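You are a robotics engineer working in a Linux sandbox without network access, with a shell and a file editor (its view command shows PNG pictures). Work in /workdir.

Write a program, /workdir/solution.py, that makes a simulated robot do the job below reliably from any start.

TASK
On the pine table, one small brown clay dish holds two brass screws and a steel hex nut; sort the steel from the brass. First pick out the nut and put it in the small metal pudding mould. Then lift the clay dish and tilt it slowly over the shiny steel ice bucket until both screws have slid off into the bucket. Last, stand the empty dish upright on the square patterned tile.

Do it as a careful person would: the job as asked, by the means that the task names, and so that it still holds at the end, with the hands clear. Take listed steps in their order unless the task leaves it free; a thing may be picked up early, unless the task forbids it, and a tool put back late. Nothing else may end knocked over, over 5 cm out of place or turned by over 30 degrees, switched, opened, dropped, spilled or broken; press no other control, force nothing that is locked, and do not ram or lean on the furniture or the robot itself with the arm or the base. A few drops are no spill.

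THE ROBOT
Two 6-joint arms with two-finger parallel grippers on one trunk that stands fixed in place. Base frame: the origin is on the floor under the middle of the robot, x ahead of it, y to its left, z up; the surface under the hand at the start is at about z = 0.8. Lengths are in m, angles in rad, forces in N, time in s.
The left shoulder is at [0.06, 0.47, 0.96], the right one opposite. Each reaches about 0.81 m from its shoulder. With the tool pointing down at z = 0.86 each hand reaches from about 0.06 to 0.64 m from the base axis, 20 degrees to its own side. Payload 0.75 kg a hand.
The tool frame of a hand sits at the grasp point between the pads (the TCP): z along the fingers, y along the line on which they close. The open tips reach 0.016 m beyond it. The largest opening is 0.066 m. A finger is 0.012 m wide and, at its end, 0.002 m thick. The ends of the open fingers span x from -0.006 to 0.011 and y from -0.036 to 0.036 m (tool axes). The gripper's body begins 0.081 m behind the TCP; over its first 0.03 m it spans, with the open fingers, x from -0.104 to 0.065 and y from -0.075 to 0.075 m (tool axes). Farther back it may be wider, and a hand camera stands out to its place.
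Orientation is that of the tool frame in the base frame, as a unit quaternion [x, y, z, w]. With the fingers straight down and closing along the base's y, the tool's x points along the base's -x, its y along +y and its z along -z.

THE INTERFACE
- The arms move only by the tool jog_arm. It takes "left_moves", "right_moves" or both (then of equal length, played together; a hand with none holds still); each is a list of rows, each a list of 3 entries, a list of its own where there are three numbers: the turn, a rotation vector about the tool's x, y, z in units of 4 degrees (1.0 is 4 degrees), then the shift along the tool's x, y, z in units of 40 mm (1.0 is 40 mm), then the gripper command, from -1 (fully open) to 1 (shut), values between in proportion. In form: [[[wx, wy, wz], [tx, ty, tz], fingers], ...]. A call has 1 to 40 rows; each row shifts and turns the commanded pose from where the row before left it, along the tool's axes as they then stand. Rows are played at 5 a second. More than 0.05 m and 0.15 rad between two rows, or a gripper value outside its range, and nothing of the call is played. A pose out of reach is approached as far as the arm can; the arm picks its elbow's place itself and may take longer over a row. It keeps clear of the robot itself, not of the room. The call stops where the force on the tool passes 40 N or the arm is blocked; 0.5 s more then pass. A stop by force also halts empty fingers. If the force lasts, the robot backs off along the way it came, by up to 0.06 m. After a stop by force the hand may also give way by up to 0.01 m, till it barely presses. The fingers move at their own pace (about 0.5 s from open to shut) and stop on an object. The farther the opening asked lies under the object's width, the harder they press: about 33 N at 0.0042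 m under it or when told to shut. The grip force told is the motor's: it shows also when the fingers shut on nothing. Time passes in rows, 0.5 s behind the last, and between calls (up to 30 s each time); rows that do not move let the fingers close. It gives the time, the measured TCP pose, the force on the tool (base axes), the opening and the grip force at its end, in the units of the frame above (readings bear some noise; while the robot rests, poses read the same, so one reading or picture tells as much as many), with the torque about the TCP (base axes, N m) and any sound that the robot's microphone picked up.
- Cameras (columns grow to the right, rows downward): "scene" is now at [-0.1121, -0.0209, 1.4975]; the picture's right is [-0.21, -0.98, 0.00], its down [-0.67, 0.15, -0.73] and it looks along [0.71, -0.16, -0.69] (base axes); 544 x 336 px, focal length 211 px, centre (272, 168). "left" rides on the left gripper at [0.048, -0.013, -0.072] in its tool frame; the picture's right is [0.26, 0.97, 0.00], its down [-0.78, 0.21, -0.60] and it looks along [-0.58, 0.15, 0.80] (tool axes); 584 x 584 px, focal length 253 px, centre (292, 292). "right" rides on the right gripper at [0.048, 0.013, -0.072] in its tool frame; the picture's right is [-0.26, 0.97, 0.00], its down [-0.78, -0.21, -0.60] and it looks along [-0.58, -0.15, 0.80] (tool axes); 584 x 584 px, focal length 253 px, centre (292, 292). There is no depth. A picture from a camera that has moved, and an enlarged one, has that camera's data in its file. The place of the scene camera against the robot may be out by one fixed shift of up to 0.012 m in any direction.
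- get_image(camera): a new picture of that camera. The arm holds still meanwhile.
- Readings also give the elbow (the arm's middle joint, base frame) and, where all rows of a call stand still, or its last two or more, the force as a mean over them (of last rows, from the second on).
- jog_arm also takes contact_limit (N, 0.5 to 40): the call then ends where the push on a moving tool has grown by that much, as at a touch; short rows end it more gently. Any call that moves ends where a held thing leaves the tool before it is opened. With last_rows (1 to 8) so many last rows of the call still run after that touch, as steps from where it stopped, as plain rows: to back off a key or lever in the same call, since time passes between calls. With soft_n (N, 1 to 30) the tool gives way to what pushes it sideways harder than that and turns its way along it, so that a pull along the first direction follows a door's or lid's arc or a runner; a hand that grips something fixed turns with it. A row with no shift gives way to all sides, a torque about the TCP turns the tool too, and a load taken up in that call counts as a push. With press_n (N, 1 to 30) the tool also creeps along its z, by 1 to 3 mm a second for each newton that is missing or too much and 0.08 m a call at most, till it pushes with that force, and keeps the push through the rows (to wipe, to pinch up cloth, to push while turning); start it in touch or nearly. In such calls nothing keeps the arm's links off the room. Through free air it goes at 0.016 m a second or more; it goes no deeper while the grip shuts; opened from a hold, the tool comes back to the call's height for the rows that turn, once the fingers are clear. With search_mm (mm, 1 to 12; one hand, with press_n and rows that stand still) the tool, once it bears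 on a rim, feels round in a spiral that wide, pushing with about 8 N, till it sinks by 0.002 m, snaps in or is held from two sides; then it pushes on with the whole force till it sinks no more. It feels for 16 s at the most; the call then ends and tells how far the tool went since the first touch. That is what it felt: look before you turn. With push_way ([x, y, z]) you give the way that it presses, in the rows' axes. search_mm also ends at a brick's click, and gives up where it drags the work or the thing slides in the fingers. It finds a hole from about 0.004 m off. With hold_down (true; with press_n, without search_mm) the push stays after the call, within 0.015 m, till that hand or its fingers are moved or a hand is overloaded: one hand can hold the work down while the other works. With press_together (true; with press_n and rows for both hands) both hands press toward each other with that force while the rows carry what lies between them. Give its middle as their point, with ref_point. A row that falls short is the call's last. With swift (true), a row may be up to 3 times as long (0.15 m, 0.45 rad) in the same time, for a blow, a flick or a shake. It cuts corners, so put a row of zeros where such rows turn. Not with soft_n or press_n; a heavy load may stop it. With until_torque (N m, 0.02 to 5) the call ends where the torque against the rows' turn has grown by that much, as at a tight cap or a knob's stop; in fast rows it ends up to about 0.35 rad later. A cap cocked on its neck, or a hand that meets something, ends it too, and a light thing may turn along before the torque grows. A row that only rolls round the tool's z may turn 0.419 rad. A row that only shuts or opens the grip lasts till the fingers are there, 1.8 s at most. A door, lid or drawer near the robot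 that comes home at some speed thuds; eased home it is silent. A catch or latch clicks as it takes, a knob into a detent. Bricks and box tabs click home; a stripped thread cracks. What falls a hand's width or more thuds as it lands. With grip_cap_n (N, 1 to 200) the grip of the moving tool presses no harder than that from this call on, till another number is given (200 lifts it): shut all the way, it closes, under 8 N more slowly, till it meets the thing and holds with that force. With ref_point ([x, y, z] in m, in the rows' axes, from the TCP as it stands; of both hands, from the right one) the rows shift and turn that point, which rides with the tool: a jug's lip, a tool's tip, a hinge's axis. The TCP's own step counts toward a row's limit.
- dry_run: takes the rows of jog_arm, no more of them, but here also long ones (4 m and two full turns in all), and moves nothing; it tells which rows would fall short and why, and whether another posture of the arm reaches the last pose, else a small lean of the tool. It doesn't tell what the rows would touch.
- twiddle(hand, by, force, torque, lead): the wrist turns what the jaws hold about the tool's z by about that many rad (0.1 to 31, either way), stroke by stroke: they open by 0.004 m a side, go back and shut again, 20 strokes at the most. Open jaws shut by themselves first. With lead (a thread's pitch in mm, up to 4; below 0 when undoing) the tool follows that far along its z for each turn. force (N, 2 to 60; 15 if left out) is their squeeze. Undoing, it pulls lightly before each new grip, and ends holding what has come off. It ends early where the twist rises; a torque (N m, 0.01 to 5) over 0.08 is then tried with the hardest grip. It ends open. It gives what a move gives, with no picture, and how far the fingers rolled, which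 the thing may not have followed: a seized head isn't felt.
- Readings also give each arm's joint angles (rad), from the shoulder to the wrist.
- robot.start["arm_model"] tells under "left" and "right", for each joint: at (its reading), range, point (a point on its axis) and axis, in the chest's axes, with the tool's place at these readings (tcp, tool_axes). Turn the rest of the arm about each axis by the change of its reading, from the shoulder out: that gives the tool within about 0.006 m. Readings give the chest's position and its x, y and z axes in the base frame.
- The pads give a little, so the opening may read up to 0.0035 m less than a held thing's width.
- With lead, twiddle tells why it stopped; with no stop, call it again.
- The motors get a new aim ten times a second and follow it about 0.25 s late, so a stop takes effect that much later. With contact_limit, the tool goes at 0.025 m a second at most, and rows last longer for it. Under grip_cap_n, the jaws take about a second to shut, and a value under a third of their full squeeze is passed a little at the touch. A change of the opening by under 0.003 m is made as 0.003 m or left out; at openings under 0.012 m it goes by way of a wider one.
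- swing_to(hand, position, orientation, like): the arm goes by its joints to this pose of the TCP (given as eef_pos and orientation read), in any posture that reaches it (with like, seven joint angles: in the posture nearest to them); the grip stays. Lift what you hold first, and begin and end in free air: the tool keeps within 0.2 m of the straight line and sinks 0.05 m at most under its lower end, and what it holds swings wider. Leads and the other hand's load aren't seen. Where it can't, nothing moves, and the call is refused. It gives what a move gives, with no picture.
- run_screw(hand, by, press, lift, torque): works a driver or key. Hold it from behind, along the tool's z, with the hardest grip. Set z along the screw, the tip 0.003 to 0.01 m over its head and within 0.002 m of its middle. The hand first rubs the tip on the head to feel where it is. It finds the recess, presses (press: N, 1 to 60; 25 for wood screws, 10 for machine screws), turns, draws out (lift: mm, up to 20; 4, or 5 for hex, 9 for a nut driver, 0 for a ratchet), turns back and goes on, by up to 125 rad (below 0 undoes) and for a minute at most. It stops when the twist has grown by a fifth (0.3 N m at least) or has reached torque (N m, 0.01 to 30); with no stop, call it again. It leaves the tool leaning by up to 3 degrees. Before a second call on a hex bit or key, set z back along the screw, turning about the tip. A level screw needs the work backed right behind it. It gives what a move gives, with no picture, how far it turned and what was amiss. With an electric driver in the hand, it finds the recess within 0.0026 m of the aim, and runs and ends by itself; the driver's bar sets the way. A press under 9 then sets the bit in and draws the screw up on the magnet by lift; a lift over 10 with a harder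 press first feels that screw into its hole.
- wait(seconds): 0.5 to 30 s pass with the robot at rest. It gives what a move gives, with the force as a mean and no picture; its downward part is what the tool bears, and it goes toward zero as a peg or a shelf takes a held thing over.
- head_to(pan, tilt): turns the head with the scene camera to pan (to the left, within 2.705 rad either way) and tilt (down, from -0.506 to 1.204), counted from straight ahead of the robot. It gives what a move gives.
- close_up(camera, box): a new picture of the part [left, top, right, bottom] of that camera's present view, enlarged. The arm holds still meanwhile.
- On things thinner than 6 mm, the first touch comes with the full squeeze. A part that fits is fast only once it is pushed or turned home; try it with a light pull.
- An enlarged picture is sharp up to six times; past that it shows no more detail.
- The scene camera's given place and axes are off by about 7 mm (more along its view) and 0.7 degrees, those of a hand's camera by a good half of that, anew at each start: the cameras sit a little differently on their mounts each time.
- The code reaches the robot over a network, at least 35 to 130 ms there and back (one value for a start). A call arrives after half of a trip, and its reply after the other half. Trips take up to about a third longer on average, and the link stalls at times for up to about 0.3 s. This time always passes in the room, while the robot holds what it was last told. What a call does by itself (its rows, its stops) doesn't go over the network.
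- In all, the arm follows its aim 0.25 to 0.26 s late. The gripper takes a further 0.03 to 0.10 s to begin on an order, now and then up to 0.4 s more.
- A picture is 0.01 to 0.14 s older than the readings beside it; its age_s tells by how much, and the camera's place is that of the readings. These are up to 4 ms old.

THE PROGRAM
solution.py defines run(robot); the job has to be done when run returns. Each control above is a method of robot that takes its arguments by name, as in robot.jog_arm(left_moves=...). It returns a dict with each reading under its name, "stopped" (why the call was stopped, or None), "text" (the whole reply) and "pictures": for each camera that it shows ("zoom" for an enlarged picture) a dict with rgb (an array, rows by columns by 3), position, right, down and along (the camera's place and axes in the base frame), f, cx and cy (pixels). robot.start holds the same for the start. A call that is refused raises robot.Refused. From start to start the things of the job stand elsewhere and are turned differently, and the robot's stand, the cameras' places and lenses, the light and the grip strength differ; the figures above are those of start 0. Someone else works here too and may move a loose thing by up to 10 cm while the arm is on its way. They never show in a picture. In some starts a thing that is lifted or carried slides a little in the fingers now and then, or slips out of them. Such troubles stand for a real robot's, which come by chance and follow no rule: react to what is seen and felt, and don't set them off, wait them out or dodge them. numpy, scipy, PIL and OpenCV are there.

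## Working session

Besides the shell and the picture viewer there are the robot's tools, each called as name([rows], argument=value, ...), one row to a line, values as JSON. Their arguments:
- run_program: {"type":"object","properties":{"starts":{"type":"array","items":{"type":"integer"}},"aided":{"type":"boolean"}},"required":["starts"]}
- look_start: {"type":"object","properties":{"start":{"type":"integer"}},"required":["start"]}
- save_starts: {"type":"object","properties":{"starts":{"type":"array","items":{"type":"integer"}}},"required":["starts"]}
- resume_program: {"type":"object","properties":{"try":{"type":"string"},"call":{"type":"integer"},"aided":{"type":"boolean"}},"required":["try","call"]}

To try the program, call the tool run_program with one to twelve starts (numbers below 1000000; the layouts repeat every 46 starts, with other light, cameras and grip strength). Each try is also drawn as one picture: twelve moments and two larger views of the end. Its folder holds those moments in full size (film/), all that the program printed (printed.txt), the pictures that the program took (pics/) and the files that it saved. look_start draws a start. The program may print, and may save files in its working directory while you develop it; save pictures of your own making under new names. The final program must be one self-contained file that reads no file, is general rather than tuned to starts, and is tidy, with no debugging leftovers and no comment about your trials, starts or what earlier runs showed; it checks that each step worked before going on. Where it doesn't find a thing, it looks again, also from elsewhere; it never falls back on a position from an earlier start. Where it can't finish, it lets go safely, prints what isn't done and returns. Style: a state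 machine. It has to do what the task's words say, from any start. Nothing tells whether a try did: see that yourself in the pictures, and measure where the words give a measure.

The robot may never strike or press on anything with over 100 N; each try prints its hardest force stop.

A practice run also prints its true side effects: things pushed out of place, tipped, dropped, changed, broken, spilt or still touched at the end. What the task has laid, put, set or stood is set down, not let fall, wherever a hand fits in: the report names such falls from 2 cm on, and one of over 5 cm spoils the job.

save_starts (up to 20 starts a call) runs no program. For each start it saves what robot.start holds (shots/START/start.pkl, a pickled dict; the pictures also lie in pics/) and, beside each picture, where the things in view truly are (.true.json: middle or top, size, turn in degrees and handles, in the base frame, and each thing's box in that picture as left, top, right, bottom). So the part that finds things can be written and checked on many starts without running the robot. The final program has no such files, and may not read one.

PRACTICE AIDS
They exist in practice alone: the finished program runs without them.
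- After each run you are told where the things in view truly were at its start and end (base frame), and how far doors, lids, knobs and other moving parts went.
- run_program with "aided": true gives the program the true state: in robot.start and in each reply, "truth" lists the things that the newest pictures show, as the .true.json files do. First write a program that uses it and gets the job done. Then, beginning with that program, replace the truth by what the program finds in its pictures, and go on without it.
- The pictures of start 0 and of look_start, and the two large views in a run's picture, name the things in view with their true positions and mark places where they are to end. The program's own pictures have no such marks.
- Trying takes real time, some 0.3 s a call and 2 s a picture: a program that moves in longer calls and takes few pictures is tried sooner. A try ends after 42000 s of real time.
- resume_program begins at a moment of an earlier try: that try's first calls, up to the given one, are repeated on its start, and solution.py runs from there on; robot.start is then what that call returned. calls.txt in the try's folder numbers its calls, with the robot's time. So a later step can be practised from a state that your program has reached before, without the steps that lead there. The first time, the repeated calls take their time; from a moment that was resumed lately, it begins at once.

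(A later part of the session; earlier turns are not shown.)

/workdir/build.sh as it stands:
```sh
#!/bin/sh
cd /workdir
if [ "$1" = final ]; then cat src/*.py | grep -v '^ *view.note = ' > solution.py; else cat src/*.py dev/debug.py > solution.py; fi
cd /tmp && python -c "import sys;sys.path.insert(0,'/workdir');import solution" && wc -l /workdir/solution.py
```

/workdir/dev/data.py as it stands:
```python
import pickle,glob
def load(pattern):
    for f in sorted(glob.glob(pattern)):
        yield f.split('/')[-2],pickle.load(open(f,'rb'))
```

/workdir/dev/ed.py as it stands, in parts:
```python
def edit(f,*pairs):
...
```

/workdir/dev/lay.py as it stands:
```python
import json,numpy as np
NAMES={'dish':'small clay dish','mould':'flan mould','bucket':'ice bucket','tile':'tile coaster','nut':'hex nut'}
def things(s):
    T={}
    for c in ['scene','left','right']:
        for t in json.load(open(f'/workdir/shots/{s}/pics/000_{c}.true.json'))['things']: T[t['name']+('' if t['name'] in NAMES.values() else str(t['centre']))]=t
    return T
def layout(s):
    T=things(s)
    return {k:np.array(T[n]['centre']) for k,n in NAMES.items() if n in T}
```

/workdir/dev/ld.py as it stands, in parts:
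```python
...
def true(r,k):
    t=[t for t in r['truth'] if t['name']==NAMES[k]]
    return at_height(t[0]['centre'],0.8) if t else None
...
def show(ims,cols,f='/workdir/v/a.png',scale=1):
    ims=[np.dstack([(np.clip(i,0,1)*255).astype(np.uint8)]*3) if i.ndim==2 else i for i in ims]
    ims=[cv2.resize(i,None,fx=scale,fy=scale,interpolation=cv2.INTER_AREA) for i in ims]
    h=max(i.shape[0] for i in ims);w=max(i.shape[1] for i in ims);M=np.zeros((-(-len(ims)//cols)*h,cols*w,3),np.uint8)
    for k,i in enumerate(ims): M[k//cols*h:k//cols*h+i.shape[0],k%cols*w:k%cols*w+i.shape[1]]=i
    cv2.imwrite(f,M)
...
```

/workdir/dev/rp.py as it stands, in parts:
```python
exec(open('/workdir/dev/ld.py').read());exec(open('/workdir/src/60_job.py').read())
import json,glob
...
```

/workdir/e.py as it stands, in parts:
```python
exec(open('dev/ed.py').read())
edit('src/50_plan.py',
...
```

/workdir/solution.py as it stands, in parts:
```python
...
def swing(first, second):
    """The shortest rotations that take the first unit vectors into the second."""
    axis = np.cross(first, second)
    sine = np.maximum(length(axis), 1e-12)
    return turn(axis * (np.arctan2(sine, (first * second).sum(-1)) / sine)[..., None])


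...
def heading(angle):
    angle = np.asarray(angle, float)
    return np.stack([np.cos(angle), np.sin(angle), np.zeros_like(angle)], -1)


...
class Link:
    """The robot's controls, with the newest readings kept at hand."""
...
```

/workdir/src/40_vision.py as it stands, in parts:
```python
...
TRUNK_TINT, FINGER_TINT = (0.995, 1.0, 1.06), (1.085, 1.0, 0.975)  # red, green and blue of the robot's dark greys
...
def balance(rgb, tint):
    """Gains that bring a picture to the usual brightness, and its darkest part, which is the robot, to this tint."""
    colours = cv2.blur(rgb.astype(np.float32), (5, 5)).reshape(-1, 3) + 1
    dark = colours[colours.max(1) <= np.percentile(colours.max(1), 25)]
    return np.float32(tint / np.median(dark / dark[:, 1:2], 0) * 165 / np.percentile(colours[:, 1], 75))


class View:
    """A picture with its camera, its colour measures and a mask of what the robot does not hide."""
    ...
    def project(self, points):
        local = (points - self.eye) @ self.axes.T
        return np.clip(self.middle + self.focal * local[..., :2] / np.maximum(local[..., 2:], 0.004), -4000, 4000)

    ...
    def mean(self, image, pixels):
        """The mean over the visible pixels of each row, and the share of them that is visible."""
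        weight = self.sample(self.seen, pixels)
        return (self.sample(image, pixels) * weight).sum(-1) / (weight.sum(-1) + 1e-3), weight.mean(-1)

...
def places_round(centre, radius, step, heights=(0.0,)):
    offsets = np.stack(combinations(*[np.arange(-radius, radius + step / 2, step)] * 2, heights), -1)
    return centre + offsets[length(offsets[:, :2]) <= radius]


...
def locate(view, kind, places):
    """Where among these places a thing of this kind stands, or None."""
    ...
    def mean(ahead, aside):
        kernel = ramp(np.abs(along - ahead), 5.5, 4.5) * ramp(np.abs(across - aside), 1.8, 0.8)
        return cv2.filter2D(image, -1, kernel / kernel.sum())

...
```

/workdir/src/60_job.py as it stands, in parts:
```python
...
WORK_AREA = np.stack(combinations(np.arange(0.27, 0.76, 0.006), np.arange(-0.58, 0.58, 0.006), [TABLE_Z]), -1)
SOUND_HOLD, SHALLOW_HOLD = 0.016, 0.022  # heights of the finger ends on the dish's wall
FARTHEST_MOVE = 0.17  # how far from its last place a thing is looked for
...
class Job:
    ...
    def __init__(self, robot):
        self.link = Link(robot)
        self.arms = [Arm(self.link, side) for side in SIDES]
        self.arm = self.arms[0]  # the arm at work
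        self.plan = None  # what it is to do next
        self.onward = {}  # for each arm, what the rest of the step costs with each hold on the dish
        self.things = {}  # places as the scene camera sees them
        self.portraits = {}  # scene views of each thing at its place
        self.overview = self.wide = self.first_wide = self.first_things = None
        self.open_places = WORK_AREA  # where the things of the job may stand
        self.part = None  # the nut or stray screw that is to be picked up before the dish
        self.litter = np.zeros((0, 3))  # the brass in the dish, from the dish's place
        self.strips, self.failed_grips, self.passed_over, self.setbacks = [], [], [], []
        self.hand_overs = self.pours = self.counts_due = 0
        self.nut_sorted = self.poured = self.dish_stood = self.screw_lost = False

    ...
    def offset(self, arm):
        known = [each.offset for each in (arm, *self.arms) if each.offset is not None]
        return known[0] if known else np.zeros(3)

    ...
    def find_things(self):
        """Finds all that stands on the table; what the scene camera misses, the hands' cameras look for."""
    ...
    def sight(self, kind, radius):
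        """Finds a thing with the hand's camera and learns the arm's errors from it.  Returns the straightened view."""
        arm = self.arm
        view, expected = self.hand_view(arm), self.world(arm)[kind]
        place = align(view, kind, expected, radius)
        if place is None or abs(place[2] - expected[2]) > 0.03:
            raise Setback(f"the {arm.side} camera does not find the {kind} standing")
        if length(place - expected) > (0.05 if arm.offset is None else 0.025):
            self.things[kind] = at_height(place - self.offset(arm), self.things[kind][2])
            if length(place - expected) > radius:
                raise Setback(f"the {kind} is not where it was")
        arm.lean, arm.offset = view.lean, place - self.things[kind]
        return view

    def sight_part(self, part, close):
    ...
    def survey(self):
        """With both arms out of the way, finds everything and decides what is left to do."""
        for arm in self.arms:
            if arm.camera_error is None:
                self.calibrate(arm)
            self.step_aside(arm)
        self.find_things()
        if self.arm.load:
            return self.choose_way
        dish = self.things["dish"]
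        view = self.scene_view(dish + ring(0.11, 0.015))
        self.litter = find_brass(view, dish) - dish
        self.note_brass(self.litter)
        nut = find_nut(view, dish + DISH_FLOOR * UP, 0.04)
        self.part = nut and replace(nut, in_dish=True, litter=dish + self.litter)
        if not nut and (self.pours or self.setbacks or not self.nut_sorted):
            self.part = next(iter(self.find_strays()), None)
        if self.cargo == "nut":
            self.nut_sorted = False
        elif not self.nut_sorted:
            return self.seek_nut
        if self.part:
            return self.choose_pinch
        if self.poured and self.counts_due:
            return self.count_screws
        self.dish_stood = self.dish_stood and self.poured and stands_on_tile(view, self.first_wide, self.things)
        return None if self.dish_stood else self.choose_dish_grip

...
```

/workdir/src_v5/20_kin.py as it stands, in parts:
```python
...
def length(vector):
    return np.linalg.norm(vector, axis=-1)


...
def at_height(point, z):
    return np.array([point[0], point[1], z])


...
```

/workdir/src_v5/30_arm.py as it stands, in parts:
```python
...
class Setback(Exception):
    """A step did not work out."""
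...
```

View /workdir/v/a.png

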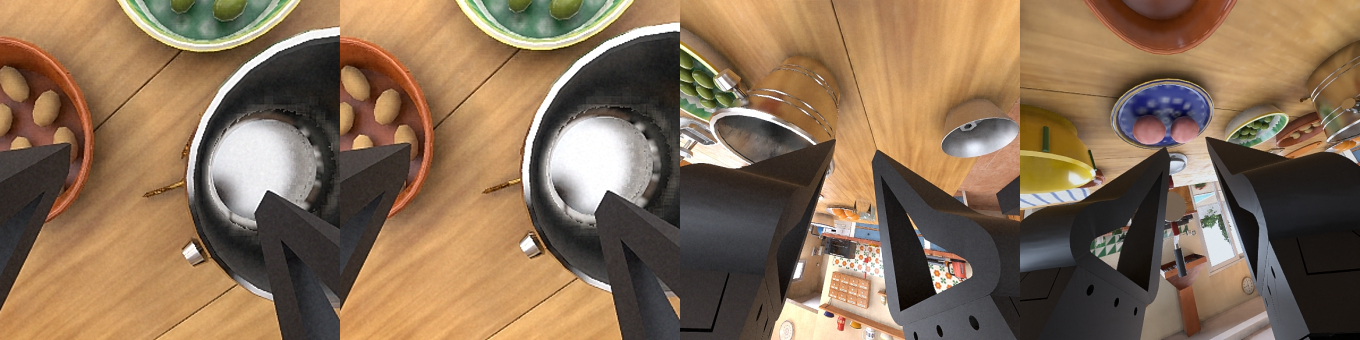

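```bash
cd /workdir && ./build.sh; cat > t68.py <<'EOF'
exec(open('dev/ld.py').read())
import glob,json
D='runs/059_start2069/pics/'
def PIC(f):
    c=json.load(open(D+f+'.json'));return dict(c,rgb=cv2.imread(D+f+'.png')[...,::-1])
F=sorted(f.split('/')[-1][:-4] for f in glob.glob(D+'*.png'))
g=balance(PIC([f for f in F if 'scene' in f][1])['rgb'],TRUNK_TINT);print(g)
T=dict(dish=[0.52,-0.027,0.8],mould=[0.347,0.233,0.8],bucket=[0.56,0.143,0.8],tile=[0.516,-0.183,0.8])
for f in F:
    if 'zoom' in f and int(f[:3])<112:
        v=View(dict(PIC(f),gains=g));o=[]
        for k,p in T.items():
            p=np.array(p)
            if np.abs(v.project(p)-[272,168]).max()<90:
                r=locate(v,k,places_round(p,0.06,0.004));o.append((k,None if r is None else ((r-p)[:2]*1e3).round().tolist()))
        if o: print(f,o)
show([cv2.imread(D+x+'_left.png') for x in '002 027 051 078 084 086 091 094'.split()],4,scale=0.58)
EOF
python t68.py
```

```text
1919 /workdir/solution.py
[0.949 0.964 0.957]
008_zoom [('dish', [42.0, 21.0]), ('bucket', [43.0, 28.0]), ('tile', [42.0, 17.0])]
009_zoom [('dish', [43.0, 20.0])]
010_zoom [('mould', [33.0, 24.0])]
012_zoom [('tile', [43.0, 17.0])]
014_zoom [('tile', [42.0, 17.0])]
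015_zoom [('dish', [43.0, 20.0])]
018_zoom [('dish', [43.0, 20.0])]
022_zoom [('dish', [43.0, 20.0])]
023_zoom [('mould', [33.0, 24.0])]
025_zoom [('bucket', None)]
026_zoom [('tile', [42.0, 17.0])]
047_zoom [('dish', [43.0, 20.0])]
048_zoom [('mould', [33.0, 24.0])]
049_zoom [('bucket', [45.0, 28.0])]
050_zoom [('tile', [42.0, 16.0])]
064_zoom [('dish', [42.0, 20.0]), ('bucket', [43.0, 29.0]), ('tile', [43.0, 18.0])]
066_zoom [('dish', [43.0, 20.0])]
067_zoom [('mould', [33.0, 24.0])]
069_zoom [('tile', [43.0, 17.0])]
070_zoom [('dish', [43.0, 20.0])]
074_zoom [('dish', [43.0, 20.0])]
075_zoom [('mould', [33.0, 24.0])]
076_zoom [('bucket', None)]
077_zoom [('tile', [42.0, 18.0])]
095_zoom [('bucket', None)]
098_zoom [('bucket', [46.0, 28.0])]
108_zoom [('mould', [33.0, 24.0])]
109_zoom [('bucket', None)]
110_zoom [('tile', [42.0, 16.0])]
111_zoom [('dish', None)]
```

View /workdir/v/a.png

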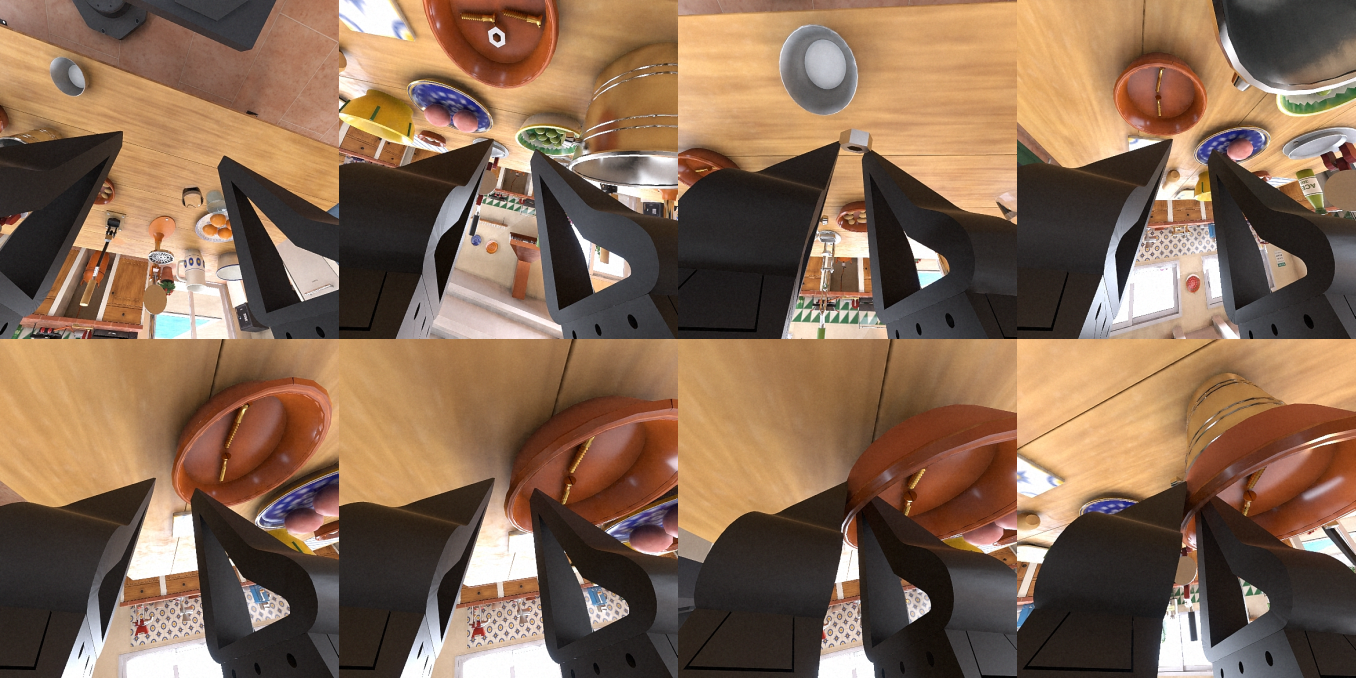

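run_program(starts=[2069], aided=true)

```text
start 2069: the program ran to its end; ended at 260 s after 229 calls; force stops 0; side effects: ice bucket was pushed out of place; picture: runs/060_start2069/film.png
truly, at the start (base frame, m): hex nut middle [0.531, -0.027, 0.81], turned 93.0 degrees; flan mould middle [0.347, 0.233, 0.824], turned -22.0 degrees; small clay dish middle [0.52, -0.027, 0.817], turned 90.0 degrees; ice bucket middle [0.56, 0.143, 0.859], turned 90.0 degrees; brass screw middle [0.519, -0.047, 0.81], turned 96.0 degrees; tile coaster middle [0.516, -0.183, 0.804], turned 1.0 degrees
truly, at the end (base frame, m): hex nut middle [0.34, 0.231, 0.808], turned 133.0 degrees; flan mould middle [0.347, 0.233, 0.824], turned -22.0 degrees; small clay dish middle [0.523, -0.19, 0.825], turned 36.0 degrees; ice bucket middle [0.578, 0.197, 0.859], turned 31.0 degrees; brass screw middle [0.619, 0.277, 0.803], turned 170.0 degrees; tile coaster middle [0.516, -0.183, 0.804], turned 1.0 degrees
truly, parts that move: olive pitter lever turns from 0 (shut) to 80 (open) degrees: -0 at the start, -0 to -0 on the way, -0 at the end
Setback: the bucket is not where it was
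Setback: the left camera does not find the screw
Not done: the screws are not both in the bucket
```

```bash
cd /workdir && grep -E "^[A-Z_]+ #|sight#|load#|SETBACK" runs/060_start2069/log.txt | cut -c1-90 | head -48; python - <<'EOF'
import re,glob,numpy as np
first,second,later=[],[],[]
for f in sorted(glob.glob('/workdir/runs/0[2-5]*/log.txt')):
    side=None;off={}
    for l in open(f):
        m=re.match(r'[A-Z_]+ #\d+ t=\d+ (\w+)',l)
        if m: side=m[1]
        m=re.match(r'  (sight|load)#\d+ (?:\w+ )?off \[([^\]]*)\]',l)
        if m:
            o=np.array(m[2].split(),float)
            if m[1]=='sight':
                if not off: first.append(np.linalg.norm(o))
                elif side not in off: second.append(np.linalg.norm(o-list(off.values())[0]))
                else: later.append(np.linalg.norm(o-off[side]))
            off[side]=o
for x in(first,second,later): print(len(x),np.percentile(x,[5,50,75,90,95,99,100]).round())
EOF
```

```text
SURVEY #0 t=0 left
CHOOSE_PINCH #17 t=6 left
PICK_PART #17 t=6 left
  sight#24 dish off [0.  0.  4.9] lean [ 2.4 -1.5] [0.13 0.02 1.   1.  ]
  sight#28 dish off [4.1 3.  0.9] lean [1.3 0.1] [0.63 0.79 0.79 0.79]
  sight#31 dish off [3.7 2.  0. ] lean [ 1.7 -2. ] [0.78 0.8  0.59 0.83]
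CHOOSE_WAY #36 t=33 left
PUT_PART #36 t=33 left
  !! SETBACK in put_part : the bucket is not where it was
RECOVER #40 t=37 left
SURVEY #41 t=39 left
CHOOSE_WAY #47 t=42 left
PUT_PART #47 t=42 left
  sight#53 mould off [3.7 2.  3.5] lean [ 1.7 -1.3] [0.06 0.92 0.92 0.92]
  sight#56 mould off [ 2.5 -4.7  0.5] lean [ 1.5 -1.4] [1. 1. 1. 1.]
  sight#63 mould off [ 3.  -5.6  0.9] lean [ 1.7 -1.1] [0.99 0.99 0.99 0.99]
SURVEY #63 t=64 left
CHOOSE_DISH_GRIP #75 t=67 left
PICK_DISH #75 t=67 left
  sight#82 dish off [ 3.  -5.6  3.2] lean [ 1.7 -2.4] [0.2  0.28 1.   0.99]
  sight#84 dish off [ 4.  -9.4  0.4] lean [ 1.  -2.7] [0.95 0.94 0.94 0.86]
  sight#88 dish off [  5.4 -10.1  -2.8] lean [ 1.2 -3.7] [0.91 0.9  0.89 0.94]
CHOOSE_WAY #92 t=91 left
POUR_SCREWS #93 t=91 left
CHOOSE_WAY #102 t=118 left
HAND_OVER #103 t=118 left
  load#108 off [  5.4 -10.1  -2.8] was [  5.4 -10.1  -2.8] N(0.340,0.231,0.808 t0) M(0.347
SURVEY #116 t=135 left
COUNT_SCREWS #128 t=140 left
SURVEY #131 t=150 left
COUNT_SCREWS #143 t=156 left
SEEK_SCREW #146 t=166 left
CHOOSE_PINCH #156 t=188 left
PICK_PART #156 t=188 left
  !! SETBACK in pick_part : the left camera does not find the screw
RECOVER #173 t=206 left
SURVEY #174 t=210 left
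CHOOSE_DISH_GRIP #186 t=214 left
PICK_DISH #186 t=214 right
  sight#193 dish off [-39.  -25.5   4.7] lean [0.8 1. ] [0.32 1.   1.   1.  ]
  sight#196 dish off [-39.4 -25.8   3.9] lean [0.2 1.1] [1. 1. 1. 1.]
  sight#198 dish off [-39.5 -25.4   4. ] lean [0.2 1.7] [0.93 0.94 0.93 0.95]
CHOOSE_WAY #201 t=236 right
STAND_DISH #202 t=236 right
  load#207 off [-39.5 -25.4   4. ] was [-39.5 -25.4   4. ] M(0.347,0.233,0.824 t0) D(0.524
SURVEY #214 t=252 right
GIVE_UP #228 t=256 right
RECOVER #228 t=256 right
76 [ 6. 16. 26. 30. 31. 37. 42.]
61 [ 4. 11. 13. 16. 17. 25. 26.]
913 [ 1.  3.  5.  8. 11. 18. 28.]
```

```bash
cd /workdir && cp -r src src_v6 && python - <<'EOF'
exec(open('dev/ed.py').read())
edit('src/60_job.py',
('''        if length(place - expected) > (0.05 if arm.offset is None else 0.025):
            self.things[kind] = at_height(place - self.offset(arm), self.things[kind][2])
            if length(place - expected) > radius:
                raise Setback(f"the {kind} is not where it was")
        arm.lean, arm.offset = view.lean, place - self.things[kind]
        return view
''','''        if length(place - expected) > (0.025 if self.offset(arm).any() else 0.035):
            self.surprise = arm, kind, place
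            raise Setback(f"the {kind} is not where the {arm.side} hand expected it")
        arm.lean, arm.offset = view.lean, place - self.things[kind]
        return view

    def reconcile(self):
        """A thing found out of place was moved, or the cameras disagree: what a new survey leaves over is offset."""
        (arm, kind, place), self.surprise = self.surprise, None
        if length(place - self.things[kind]) < GREATEST_OFFSET:
            arm.offset = place - self.things[kind]
'''),
('''        self.find_things()
        if self.arm.load:
''','''        self.find_things()
        if self.surprise:
            self.reconcile()
        if self.arm.load:
'''),
('''        self.part = None  # the nut''','''        self.surprise = None  # the arm that found a thing out of place, that thing, and where it found it
        self.part = None  # the nut'''),
('''SOUND_HOLD, SHALLOW_HOLD =''','''GREATEST_OFFSET = 0.1  # by how much a hand and the scene camera can disagree about a place
SOUND_HOLD, SHALLOW_HOLD ='''))
EOF
cat dev/defects.py db.sh; cat > t69.py <<'EOF'
exec(open('dev/ld.py').read())
import glob,json,os
E=[]
for d in glob.glob('shots/*'):
    try: T=json.load(open(d+'/pics/000_scene.true.json'))['things'];c=json.load(open(d+'/pics/000_scene.json'))
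    except Exception: continue
    A=np.array([c['right'],c['down'],c['along']]);p=np.array(c['position']);e=[]
    for t in T:
        if t['name'] in(NAMES['tile'],NAMES['mould']):
            b=np.array(t['box']);u=(b[:2]+b[2:])/2;r=np.r_[(u-[c['cx'],c['cy']])/c['f'],1]@A;e.append((p+r*(t['centre'][2]-p[2])/r[2]-t['centre'])[:2])
    if len(e)==2 and length(e[0]-e[1])<0.016: E.append((int(os.path.basename(d)),*(np.mean(e,0)*1e3)))
E=np.array(E);n=length(E[:,1:]);print(len(E),E[:,1:].mean(0),E[:,1:].std(0));print(E[np.argsort(-n)[:10]].round())
EOF
python t69.py
```

```text
DEFECTS={'none':{},'cool':dict(g=(0.82,1,1.15)),'warm':dict(g=(1.18,1,0.83)),'green':dict(g=(0.9,1.05,0.9)),'pink':dict(g=(1.05,0.9,1.05)),'dark':dict(g=0.5),'bright':dict(g=1.35),'glare':dict(g=1.6),'blur':dict(b=1.5),'noise':dict(n=8),'haze':dict(h=0.2)}
def spoil(rgb,name,zoom=1):
    D=DEFECTS[name];x=rgb.astype(np.float32)*np.float32(D.get('g',1))
    if 'b' in D: x=cv2.GaussianBlur(x,(0,0),D['b'])
    if 'n' in D: x=x+np.random.normal(0,D['n'],x.shape)
    if 'h' in D: x=x*(1-D['h'])+D['h']*160
    return np.clip(x.round(),0,255).astype(np.uint8)
#!/bin/sh
# db.sh START:defect ... : debug build that spoils all pictures at those (saved) starts
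cd /workdir; ./build.sh >/dev/null; cat dev/defects.py >> solution.py
python - "$@" >> solution.py <<'PY'
import sys,pickle
M={}
for a in sys.argv[1:]:
    s,n=a.split(':');r=pickle.load(open(f'shots/{s}/start.pkl','rb'));M[round(float(r['pictures']['scene']['f']),1)]=n
print('_M=',M)
print('''_c2=Link.call
def _c3(self,control,**kw):
    r=_c2(self,control,**kw);n=_M.get(round(float(self.robot.start['pictures']['scene']['f']),1))
    if n and self.n==1: print('DEFECT',n)
    if n:
        for p in (r.get('pictures') or {}).values(): p['rgb']=spoil(p['rgb'],n)
    return r
Link.call=_c3''')
PY
cd /tmp && python -c "import sys;sys.path.insert(0,'/workdir');import solution;print(solution._M)"
211 [2.575 2.124] [10.621 10.468]
[[1095.  -17.  -28.]
 [1129.   18.  -23.]
 [   7.   21.   20.]
 [  37.    6.   28.]
 [1002.    1.   28.]
 [1154.   12.   23.]
 [1125.   23.   10.]
 [1029.   25.    3.]
 [1147.  -19.   16.]
 [  21.    6.   24.]]
```

```bash
cd /workdir && python -c "
import json;print(json.load(open('runs/059_start2069/pics/000_scene.json')))"; cat > dev/shift.py <<'EOF'
import json as _js
_pic=Link.picture
def _picture(self,camera,box=None):
    p=_pic(self,camera,box);f=float(self.robot.start['pictures']['scene']['f'])
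    if camera!='scene' or abs(f-_F0)<0.06: return p
    a=(f*1234.5)%(2*np.pi);d=0.05*heading(a)
    if not getattr(self,'told',0): print('SHIFT',(d*1e3).round());self.told=1
    eye=np.array(p['position'])+0.4*d;c=np.array([0.5,0.05,0.8]);u,w=c+0.4*d-eye,c+d-eye;R=swing(u/length(u),w/length(w))
    return {**p,'position':eye,**{k:R@np.array(p[k]) for k in('right','down','along')}}
Link.picture=_picture
EOF
./build.sh; python -c "
import json;print('_F0=',json.load(open('runs/059_start2069/pics/000_scene.json'))['f'])" >> solution.py; cat dev/shift.py >> solution.py; python -c "import solution"
```

```text
{'position': [-0.12, -0.0061, 1.4832], 'right': [-0.07, -0.9975, 0.0], 'down': [-0.7888, 0.0554, -0.6122], 'along': [0.6107, -0.0429, -0.7907], 'f': 263.2, 'cx': 272.0, 'cy': 168.0, 'age_s': 0.026}
1928 /workdir/solution.py
```

run_program(starts=[2069,2067,2055,2038,2037,2047,2031,2061,2026,2049], aided=true)

```text
start 2069: the program ran to its end; ended at 263 s after 250 calls; force stops 0; side effects: none; picture: runs/061_start2069/film.png
truly, at the start (base frame, m): hex nut middle [0.531, -0.027, 0.81], turned 93.0 degrees; flan mould middle [0.347, 0.233, 0.824], turned -22.0 degrees; small clay dish middle [0.52, -0.027, 0.817], turned 90.0 degrees; ice bucket middle [0.56, 0.143, 0.859], turned 90.0 degrees; brass screw middle [0.519, -0.047, 0.81], turned 96.0 degrees; tile coaster middle [0.516, -0.183, 0.804], turned 1.0 degrees
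truly, at the end (base frame, m): hex nut middle [0.346, 0.243, 0.808], turned 34.0 degrees; flan mould middle [0.347, 0.233, 0.824], turned -22.0 degrees; small clay dish middle [0.516, -0.183, 0.825], turned -15.0 degrees; ice bucket middle [0.56, 0.143, 0.859], turned 90.0 degrees; brass screw middle [0.576, 0.134, 0.808], turned 141.0 degrees; brass screw middle [0.538, 0.137, 0.807], turned -60.0 degrees; tile coaster middle [0.516, -0.183, 0.804], turned 1.0 degrees
truly, parts that move: olive pitter lever turns from 0 (shut) to 80 (open) degrees: -0 at the start, -0 to -0 on the way, -0 at the end
Setback: the dish is not where the left hand expected it
Setback: the dish is not where the right hand expected it

start 2067: the program ran to its end; ended at 228 s after 198 calls; force stops 0; side effects: none; picture: runs/061_start2067/film.png
truly, at the start (base frame, m): flan mould middle [0.39, 0.119, 0.824], turned 69.0 degrees; small clay dish middle [0.52, -0.008, 0.817], turned 90.0 degrees; ice bucket middle [0.555, 0.154, 0.859], turned 100.0 degrees; tile coaster middle [0.439, -0.15, 0.804], turned 16.0 degrees
truly, at the end (base frame, m): hex nut middle [0.374, 0.118, 0.813], turned 104.0 degrees; flan mould middle [0.39, 0.119, 0.824], turned 68.0 degrees; small clay dish middle [0.438, -0.146, 0.825], turned 10.0 degrees; ice bucket middle [0.537, 0.242, 0.859], turned 101.0 degrees; brass screw middle [0.55, 0.254, 0.808], turned -99.0 degrees; brass screw middle [0.524, 0.249, 0.807], turned 146.0 degrees; tile coaster middle [0.439, -0.15, 0.804], turned 16.0 degrees
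truly, parts that move: almond cracker lever turns from 0 (shut) to 80 (open) degrees: -0 at the start, -0 to -0 on the way, -0 at the end
SHIFT [12. 49.  0.]
Setback: the bucket is not where it was
Setback: the dish is not where the left hand expected it

start 2055: the program ran to its end; ended at 196 s after 183 calls; force stops 0; side effects: none; picture: runs/061_start2055/film.png
truly, at the start (base frame, m): hex nut middle [0.531, 0.056, 0.81], turned 93.0 degrees; flan mould middle [0.394, 0.25, 0.824], turned -81.0 degrees; small clay dish middle [0.52, 0.056, 0.817], turned 90.0 degrees; ice bucket middle [0.56, 0.226, 0.859], turned 90.0 degrees; brass screw middle [0.512, 0.079, 0.81], turned 89.0 degrees; brass screw middle [0.519, 0.036, 0.81], turned 96.0 degrees; tile coaster middle [0.445, -0.144, 0.804], turned -120.0 degrees
truly, at the end (base frame, m): hex nut middle [0.393, 0.25, 0.808], turned 67.0 degrees; flan mould middle [0.394, 0.25, 0.824], turned -81.0 degrees; small clay dish middle [0.449, -0.149, 0.825], turned -22.0 degrees; ice bucket middle [0.56, 0.226, 0.859], turned 90.0 degrees; brass screw middle [0.548, 0.231, 0.808], turned 132.0 degrees; brass screw middle [0.573, 0.251, 0.807], turned -42.0 degrees; tile coaster middle [0.445, -0.144, 0.804], turned -120.0 degrees
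truly, parts that move: almond cracker lever turns from 0 (shut) to 80 (open) degrees: -0 at the start, -0 to -0 on the way, -0 at the end
SHIFT [13. 48.  0.]
Setback: the dish is not where the left hand expected it

start 2038: the program ran to its end; ended at 279 s after 249 calls; force stops 0; side effects: none; picture: runs/061_start2038/film.png
truly, at the start (base frame, m): hex nut middle [0.455, -0.09, 0.81], turned 93.0 degrees; flan mould middle [0.369, 0.045, 0.824], turned -174.0 degrees; small clay dish middle [0.444, -0.09, 0.817], turned 90.0 degrees; ice bucket middle [0.484, 0.08, 0.859], turned 90.0 degrees; brass screw middle [0.436, -0.067, 0.81], turned 89.0 degrees; brass screw middle [0.443, -0.11, 0.81], turned 96.0 degrees; tile coaster middle [0.398, -0.297, 0.804], turned 127.0 degrees
truly, at the end (base frame, m): hex nut middle [0.377, 0.055, 0.808], turned 101.0 degrees; flan mould middle [0.368, 0.045, 0.824], turned -174.0 degrees; small clay dish middle [0.4, -0.296, 0.825], turned -58.0 degrees; ice bucket middle [0.484, 0.08, 0.859], turned 90.0 degrees; brass screw middle [0.483, 0.094, 0.807], turned -21.0 degrees; brass screw middle [0.477, 0.063, 0.808], turned -106.0 degrees; tile coaster middle [0.398, -0.297, 0.804], turned 127.0 degrees
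SHIFT [ 26. -43.   0.]
Setback: the dish is not where the right hand expected it
Setback: the dish slipped from the fingers
Setback: the right camera does not find the dish standing

start 2037: the program ran to its end; ended at 268 s after 235 calls; force stops 3, the hardest at 40 N; side effects: none; picture: runs/061_start2037/film.png
truly, at the start (base frame, m): hex nut middle [0.581, -0.016, 0.81], turned 93.0 degrees; flan mould middle [0.449, 0.003, 0.824], turned -93.0 degrees; small clay dish middle [0.57, -0.017, 0.817], turned 90.0 degrees; ice bucket middle [0.61, 0.153, 0.859], turned 90.0 degrees; brass screw middle [0.562, 0.006, 0.81], turned 89.0 degrees; brass screw middle [0.569, -0.037, 0.81], turned 96.0 degrees; tile coaster middle [0.459, -0.197, 0.804], turned 172.0 degrees
truly, at the end (base frame, m): hex nut middle [0.455, 0.014, 0.808], turned 110.0 degrees; flan mould middle [0.448, 0.003, 0.824], turned -93.0 degrees; small clay dish middle [0.457, -0.182, 0.825], turned -16.0 degrees; ice bucket middle [0.61, 0.153, 0.859], turned 90.0 degrees; brass screw middle [0.638, 0.162, 0.808], turned -77.0 degrees; brass screw middle [0.606, 0.144, 0.807], turned 82.0 degrees; tile coaster middle [0.459, -0.197, 0.804], turned 172.0 degrees
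SHIFT [-49.   9.   0.]
Setback: the dish is not where the right hand expected it

start 2047: the program ran to its end; ended at 152 s after 148 calls; force stops 0; side effects: none; picture: runs/061_start2047/film.png
truly, at the start (base frame, m): hex nut middle [0.531, -0.157, 0.81], turned 93.0 degrees; flan mould middle [0.37, 0.023, 0.824], turned -71.0 degrees; small clay dish middle [0.52, -0.157, 0.817], turned 90.0 degrees; ice bucket middle [0.565, 0.041, 0.859], turned 87.0 degrees; brass screw middle [0.512, -0.134, 0.81], turned 89.0 degrees; brass screw middle [0.519, -0.177, 0.81], turned 96.0 degrees; tile coaster middle [0.52, -0.415, 0.804], turned 45.0 degrees
truly, at the end (base frame, m): flan mould middle [0.37, 0.022, 0.824], turned -70.0 degrees; small clay dish middle [0.52, -0.416, 0.825], turned 64.0 degrees; ice bucket middle [0.565, 0.041, 0.859], turned 87.0 degrees; brass screw middle [0.558, 0.048, 0.807], turned 5.0 degrees; brass screw middle [0.581, 0.026, 0.807], turned 27.0 degrees; tile coaster middle [0.52, -0.415, 0.804], turned 45.0 degrees
truly, parts that move: almond cracker lever turns from 0 (shut) to 80 (open) degrees: -0 at the start, -0 to -0 on the way, -0 at the end
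SHIFT [-47. -18.   0.]
Setback: the dish is not where the right hand expected it

start 2031: the program ran to its end; ended at 182 s after 167 calls; force stops 0; side effects: none; picture: runs/061_start2031/film.png
truly, at the start (base frame, m): hex nut middle [0.531, -0.036, 0.81], turned 93.0 degrees; flan mould middle [0.342, 0.244, 0.824], turned -40.0 degrees; small clay dish middle [0.52, -0.037, 0.817], turned 90.0 degrees; ice bucket middle [0.56, 0.133, 0.859], turned 90.0 degrees; brass screw middle [0.512, -0.014, 0.81], turned 89.0 degrees; brass screw middle [0.519, -0.057, 0.81], turned 96.0 degrees; tile coaster middle [0.486, -0.309, 0.804], turned 108.0 degrees
truly, at the end (base frame, m): hex nut middle [0.331, 0.239, 0.808], turned 136.0 degrees; flan mould middle [0.342, 0.244, 0.824], turned -40.0 degrees; small clay dish middle [0.484, -0.304, 0.825], turned 0.0 degrees; ice bucket middle [0.56, 0.133, 0.859], turned 90.0 degrees; brass screw middle [0.543, 0.126, 0.815], turned 72.0 degrees; brass screw middle [0.553, 0.124, 0.807], turned 157.0 degrees; tile coaster middle [0.486, -0.309, 0.804], turned 108.0 degrees
truly, parts that move: olive pitter lever turns from 0 (shut) to 80 (open) degrees: -0 at the start, -0 to -0 on the way, -0 at the end
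SHIFT [-42.  27.   0.]

start 2061: the program ran to its end; ended at 199 s after 190 calls; force stops 2, the hardest at 40 N; side effects: none; picture: runs/061_start2061/film.png
truly, at the start (base frame, m): hex nut middle [0.625, 0.06, 0.81], turned 93.0 degrees; flan mould middle [0.424, 0.335, 0.824], turned 79.0 degrees; small clay dish middle [0.614, 0.06, 0.817], turned 90.0 degrees; ice bucket middle [0.65, 0.268, 0.859], turned 102.0 degrees; brass screw middle [0.606, 0.083, 0.81], turned 89.0 degrees; tile coaster middle [0.509, -0.083, 0.804], turned 87.0 degrees
truly, at the end (base frame, m): hex nut middle [0.415, 0.343, 0.808], turned 72.0 degrees; flan mould middle [0.424, 0.335, 0.824], turned 79.0 degrees; small clay dish middle [0.513, -0.083, 0.825], turned 56.0 degrees; ice bucket middle [0.65, 0.268, 0.859], turned 102.0 degrees; brass screw middle [0.671, 0.278, 0.807], turned 90.0 degrees; brass screw middle [0.65, 0.269, 0.807], turned -91.0 degrees; tile coaster middle [0.509, -0.083, 0.804], turned 87.0 degrees
truly, parts that move: olive pitter lever turns from 0 (shut) to 80 (open) degrees: -0 at the start, -0 to -0 on the way, -0 at the end; almond cracker lever turns from 0 (shut) to 80 (open) degrees: -0 at the start, -0 to -0 on the way, -0 at the end
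SHIFT [-34.  37.   0.]
Setback: the dish is not where the left hand expected it
Setback: the dish slipped from the fingers

start 2026: the program ran to its end; ended at 235 s after 230 calls; force stops 0; side effects: none; picture: runs/061_start2026/film.png
truly, at the start (base frame, m): hex nut middle [0.531, -0.077, 0.81], turned 93.0 degrees; flan mould middle [0.38, 0.095, 0.824], turned -55.0 degrees; small clay dish middle [0.52, -0.077, 0.817], turned 90.0 degrees; ice bucket middle [0.56, 0.093, 0.859], turned 90.0 degrees; brass screw middle [0.512, -0.054, 0.81], turned 89.0 degrees; brass screw middle [0.519, -0.097, 0.81], turned 96.0 degrees; tile coaster middle [0.492, -0.223, 0.804], turned -91.0 degrees
truly, at the end (base frame, m): hex nut middle [0.38, 0.103, 0.808], turned 127.0 degrees; flan mould middle [0.378, 0.095, 0.824], turned -53.0 degrees; small clay dish middle [0.485, -0.213, 0.825], turned -2.0 degrees; ice bucket middle [0.56, 0.093, 0.859], turned 90.0 degrees; brass screw middle [0.541, 0.085, 0.808], turned 76.0 degrees; brass screw middle [0.568, 0.066, 0.808], turned 17.0 degrees; tile coaster middle [0.492, -0.223, 0.804], turned -91.0 degrees
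SHIFT [46. 21.  0.]
Setback: the dish is not where the right hand expected it

start 2049: the program ran to its end; ended at 343 s after 348 calls; force stops 0; side effects: kernel dish tipped; kernel dish was dropped, not set down; picture: runs/061_start2049/film.png
truly, at the start (base frame, m): hex nut middle [0.531, 0.018, 0.81], turned 93.0 degrees; flan mould middle [0.425, 0.156, 0.824], turned 151.0 degrees; small clay dish middle [0.52, 0.018, 0.817], turned 90.0 degrees; ice bucket middle [0.56, 0.188, 0.859], turned 90.0 degrees; brass screw middle [0.512, 0.041, 0.81], turned 89.0 degrees; tile coaster middle [0.422, -0.157, 0.804], turned -150.0 degrees
truly, at the end (base frame, m): hex nut middle [0.422, 0.155, 0.808], turned 100.0 degrees; flan mould middle [0.424, 0.156, 0.824], turned 151.0 degrees; small clay dish middle [0.512, 0.123, 0.854], turned 154.0 degrees; ice bucket middle [0.561, 0.188, 0.859], turned 92.0 degrees; brass screw middle [0.497, 0.084, 0.804], turned 135.0 degrees; brass screw middle [0.474, 0.101, 0.807], turned 23.0 degrees; tile coaster middle [0.422, -0.157, 0.804], turned -150.0 degrees
SHIFT [ 35. -36.   0.]
Setback: the dish is not where the left hand expected it
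Setback: the dish slipped from the fingers
Setback: the dish slipped from the fingers
Setback: the left camera does not find the dish standing
Setback: the left camera does not find the dish standing
Setback: the left camera does not find the dish standing
Setback: the left camera does not find the dish standing
Setback: the left camera does not find the dish standing
Not done: the screws are not both in the bucket; the dish is not on the tile
```

```bash
cd /workdir && sed -n '/CHOOSE_DISH_GRIP/,$p' runs/061_start2049/log.txt | grep -v "seen\|find_nut\|resembl\|look#\|loose#" | cut -c1-230 | head -52; for s in 2037 2061; do echo $s; grep -E "^[A-Z_]+ #|STOP|plan" runs/061_start$s/log.txt | grep -B2 STOP | cut -c1-150; done
```

```text
CHOOSE_DISH_GRIP #79 t=69 left
  plan pick_dish left cost 1.6 tilt 17 stretch 0.552
PICK_DISH #79 t=69 left
  gap#80 0.026 -> 0.0259 0.1 tip [0.299 0.473 1.15 ]
  sight#86 dish off [-21.   54.1   4.1] lean [1.4 1.3] [0.99 0.99 0.99 1.  ]
  sight#89 dish off [-20.2  54.3   2.6] lean [1.2 2. ] [1.   1.   1.   0.99]
  sight#93 dish off [-20.5  53.3   1.5] lean [1.2 1.9] [0.87 0.87 0.87 0.85]
  glide#94 miss [0.7 0.2 0.2] F [-15.8, 17.1, 2.3]
  gap#95 0.000 -> 0.0041 25.1 tip [0.473 0.031 0.813]
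CHOOSE_WAY #96 t=90 left
  hold#97 poured False [49.1  0.  13.2] up in tool [-0.16  0.24 -0.96] gap 0.0041 M(0.425,0.156,0.824 t0) D(0.520,0.027,0.843 t1) B(0.560,0.188,0.859 t0) S(0.508,0.048,0.836 t1) S(0.518,0.010,0.836 t1) T(0.422,-0.157,0.804 t0)
  plan pour_screws left cost 1.1 tilt 17 stretch 0.546
POUR_SCREWS #97 t=90 left
    STOP 98 stopped in row 7 (left hand): the held thing left the tool; the commanded pose is now the measured one
  !! SETBACK in pour_screws : the dish slipped from the fingers
RECOVER #98 t=93 left
  gap#99 0.020 -> 0.0200 0.1 tip [0.46  0.048 0.927]
SURVEY #101 t=99 left
  true M(0.425,0.156,0.824 t0) D(0.500,0.031,0.817 t0) B(0.560,0.188,0.859 t0) S(0.504,0.054,0.809 t90) S(0.510,0.010,0.810 t180) T(0.422,-0.157,0.804 t0)
CHOOSE_DISH_GRIP #113 t=103 left
  plan pick_dish left cost 1.2 tilt 17 stretch 0.533
PICK_DISH #113 t=103 left
  gap#114 0.026 -> 0.0259 0.0 tip [0.299 0.477 1.149]
  sight#120 dish off [-20.4  53.3   4.6] lean [1.5 1.5] [1. 1. 1. 1.]
  sight#122 dish off [-20.1  53.3   2.7] lean [1.2 1.8] [1. 1. 1. 1.]
  sight#125 dish off [-20.2  53.1   1.6] lean [1.  1.7] [1.   1.   1.   0.99]
  glide#126 miss [-0.7 -1.8 -0.1] F [3.4, -4.9, 6.1]
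  gap#127 0.000 -> 0.0041 25.5 tip [0.45  0.035 0.812]
CHOOSE_WAY #128 t=123 left
  hold#129 poured False [56.3 -0.  23.6] up in tool [-0.17  0.33 -0.93] gap 0.0041 M(0.425,0.156,0.824 t0) D(0.497,0.040,0.845 t1) B(0.560,0.188,0.859 t0) S(0.497,0.062,0.838 t89) S(0.505,0.027,0.838 t179) T(0.422,-0.157,0.804 t0)
  plan hand_over left cost 6.6 tilt 22 stretch 0.495
HAND_OVER #129 t=123 left
  load#134 off [-20.2  53.1   1.6] was [-20.2  53.1   1.6] N(0.422,0.155,0.808 t0) M(0.425,0.156,0.824 t0) D(0.472,0.036,0.870 t4) B(0.560,0.188,0.859 t0) S(0.480,0.056,0.863 t94) S(0.477,0.020,0.864 t176) T(0.422,-0.157,0.804 t0)
  gap#143 0.020 -> 0.0202 0.1 tip [0.424 0.04  0.812]
SURVEY #144 t=138 left
  true M(0.425,0.156,0.824 t0) D(0.473,0.031,0.817 t0) B(0.560,0.188,0.859 t0) S(0.480,0.052,0.809 t90) S(0.475,0.018,0.810 t180) T(0.422,-0.157,0.804 t0)
CHOOSE_DISH_GRIP #156 t=143 left
  plan pick_dish left cost 1.2 tilt 17 stretch 0.514
PICK_DISH #156 t=143 left
  gap#157 0.026 -> 0.0263 0.0 tip [0.298 0.474 1.146]
  sight#163 dish off [-20.5  52.8   4.1] lean [1.5 0.9] [1. 1. 1. 1.]
  sight#165 dish off [-19.3  53.    2. ] lean [1.2 1.7] [0.99 0.99 0.99 1.  ]
  sight#169 dish off [-19.2  52.5   1.6] lean [1.2 1.7] [0.96 0.96 0.96 0.96]
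  glide#170 miss [ 1.4 -2.3  1.4] F [-2.3, 0.5, 5.2]
  gap#171 0.000 -> 0.0067 24.5 tip [0.425 0.035 0.813]
CHOOSE_WAY #172 t=164 left
  hold#173 poured False [50.9 -0.  13.8] up in tool [-0.16  0.24 -0.96] gap 0.0065 M(0.425,0.156,0.824 t0) D(0.474,0.037,0.843 t1) B(0.560,0.188,0.859 t0) S(0.479,0.057,0.835 t89) S(0.476,0.023,0.836 t179) T(0.422,-0.157,0.804 t0)
  plan pour_screws left cost 0.9 tilt 17 stretch 0.550
POUR_SCREWS #173 t=164 left
    STOP 174 stopped in row 23 (left hand): the held thing left the tool; the commanded pose is now the measured one
  !! SETBACK in pour_screws : the dish slipped from the fingers
RECOVER #174 t=170 left
2037
  plan pour_screws left cost 7.0 tilt 17 stretch 0.588
POUR_SCREWS #135 t=140 left
    STOP 140 stopped in row 11 (left hand): the force on the tool passed its limit at 40 N (the readings are from after the
    STOP 141 stopped in row 5 (left hand): the force on the tool passed its limit at 40 N (the readings are from after the 
--
  plan hand_over left cost 17.4 tilt 17 stretch 0.427
HAND_OVER #148 t=174 left
    STOP 149 stopped in row 4 (left hand): the force on the tool passed its limit at 40 N (the readings are from after the 
2061
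  plan pick_dish left cost 2.9 tilt 31 stretch 0.552
PICK_DISH #83 t=70 left
    STOP 101 stopped in row 8 (left hand): the held thing left the tool; the commanded pose is now the measured one
--
  plan stand_dish left cost 8.8 tilt 29 stretch 0.592
STAND_DISH #146 t=156 left
    STOP 154 stopped in row 2 (left hand): the force on the tool passed its limit at 40 N (the readings are from after the 
    STOP 155 stopped in row 4 (left hand): the force on the tool passed its limit at 40 N (the readings are from after the 
```

View /workdir/runs/061_start2049/film.png

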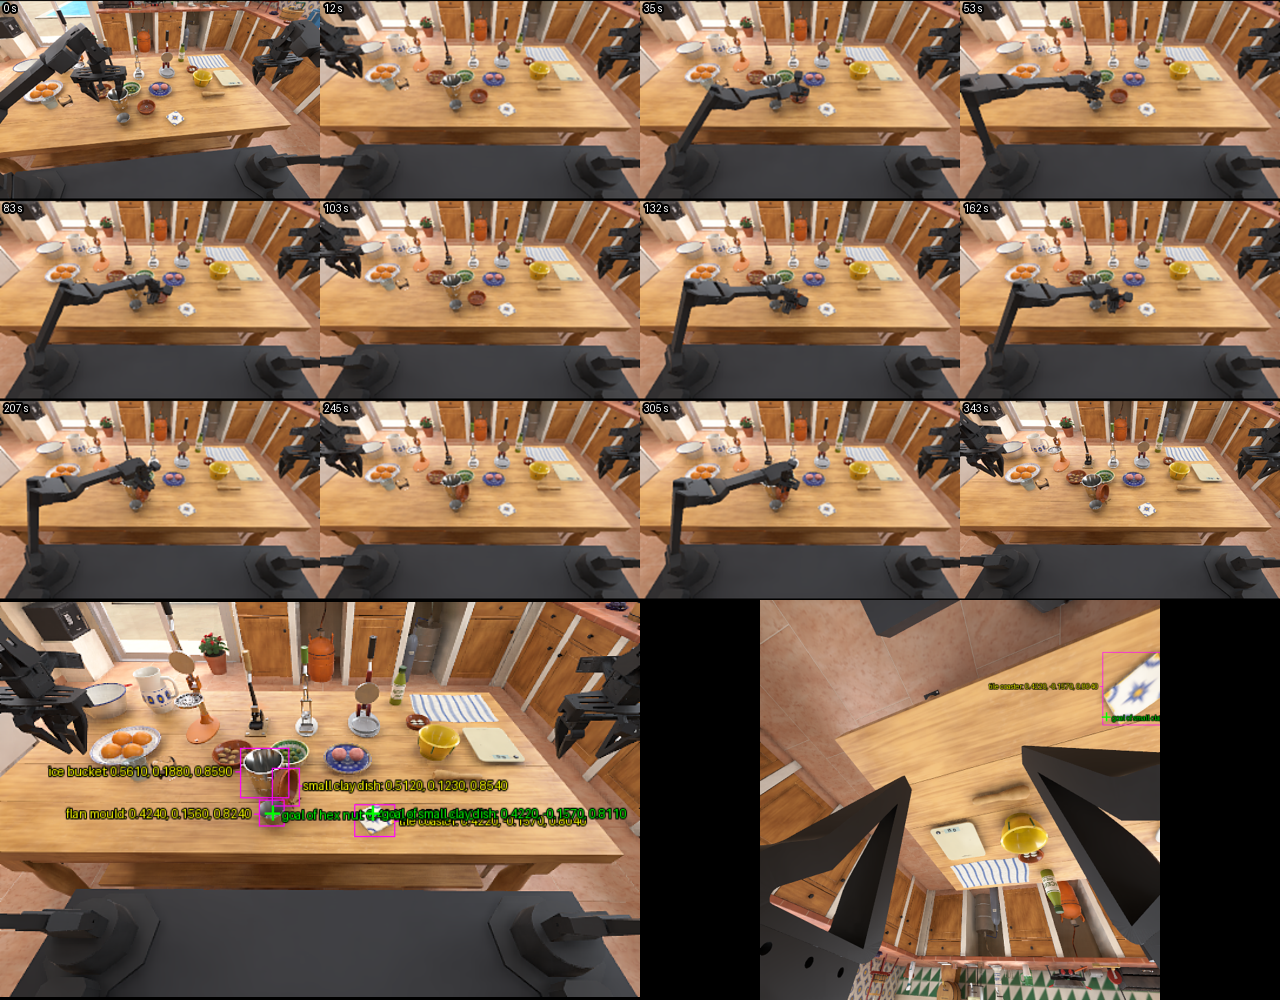

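```bash
cd /workdir && ./build.sh final && cp solution.py final_v7.py && awk 'length>120' solution.py; grep -c "view.note\|truth\|open(" solution.py; diff final_v6.py solution.py
```

```text
1826 /workdir/solution.py
0
1166a1167
> GREATEST_OFFSET = 0.1  # by how much a hand and the scene camera can disagree about a place
1185a1187
>         self.surprise = None  # the arm that found a thing out of place, that thing, and where it found it
1365,1368c1367,1369
<         if length(place - expected) > (0.05 if arm.offset is None else 0.025):
<             self.things[kind] = at_height(place - self.offset(arm), self.things[kind][2])
<             if length(place - expected) > radius:
<                 raise Setback(f"the {kind} is not where it was")
---
>         if length(place - expected) > (0.025 if self.offset(arm).any() else 0.035):
>             self.surprise = arm, kind, place
>             raise Setback(f"the {kind} is not where the {arm.side} hand expected it")
1371a1373,1378
>     def reconcile(self):
>         """A thing found out of place was moved, or the cameras disagree: what a new survey leaves over is offset."""
>         (arm, kind, place), self.surprise = self.surprise, None
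>         if length(place - self.things[kind]) < GREATEST_OFFSET:
>             arm.offset = place - self.things[kind]
> 
1528a1536,1537
>         if self.surprise:
>             self.reconcile()
```

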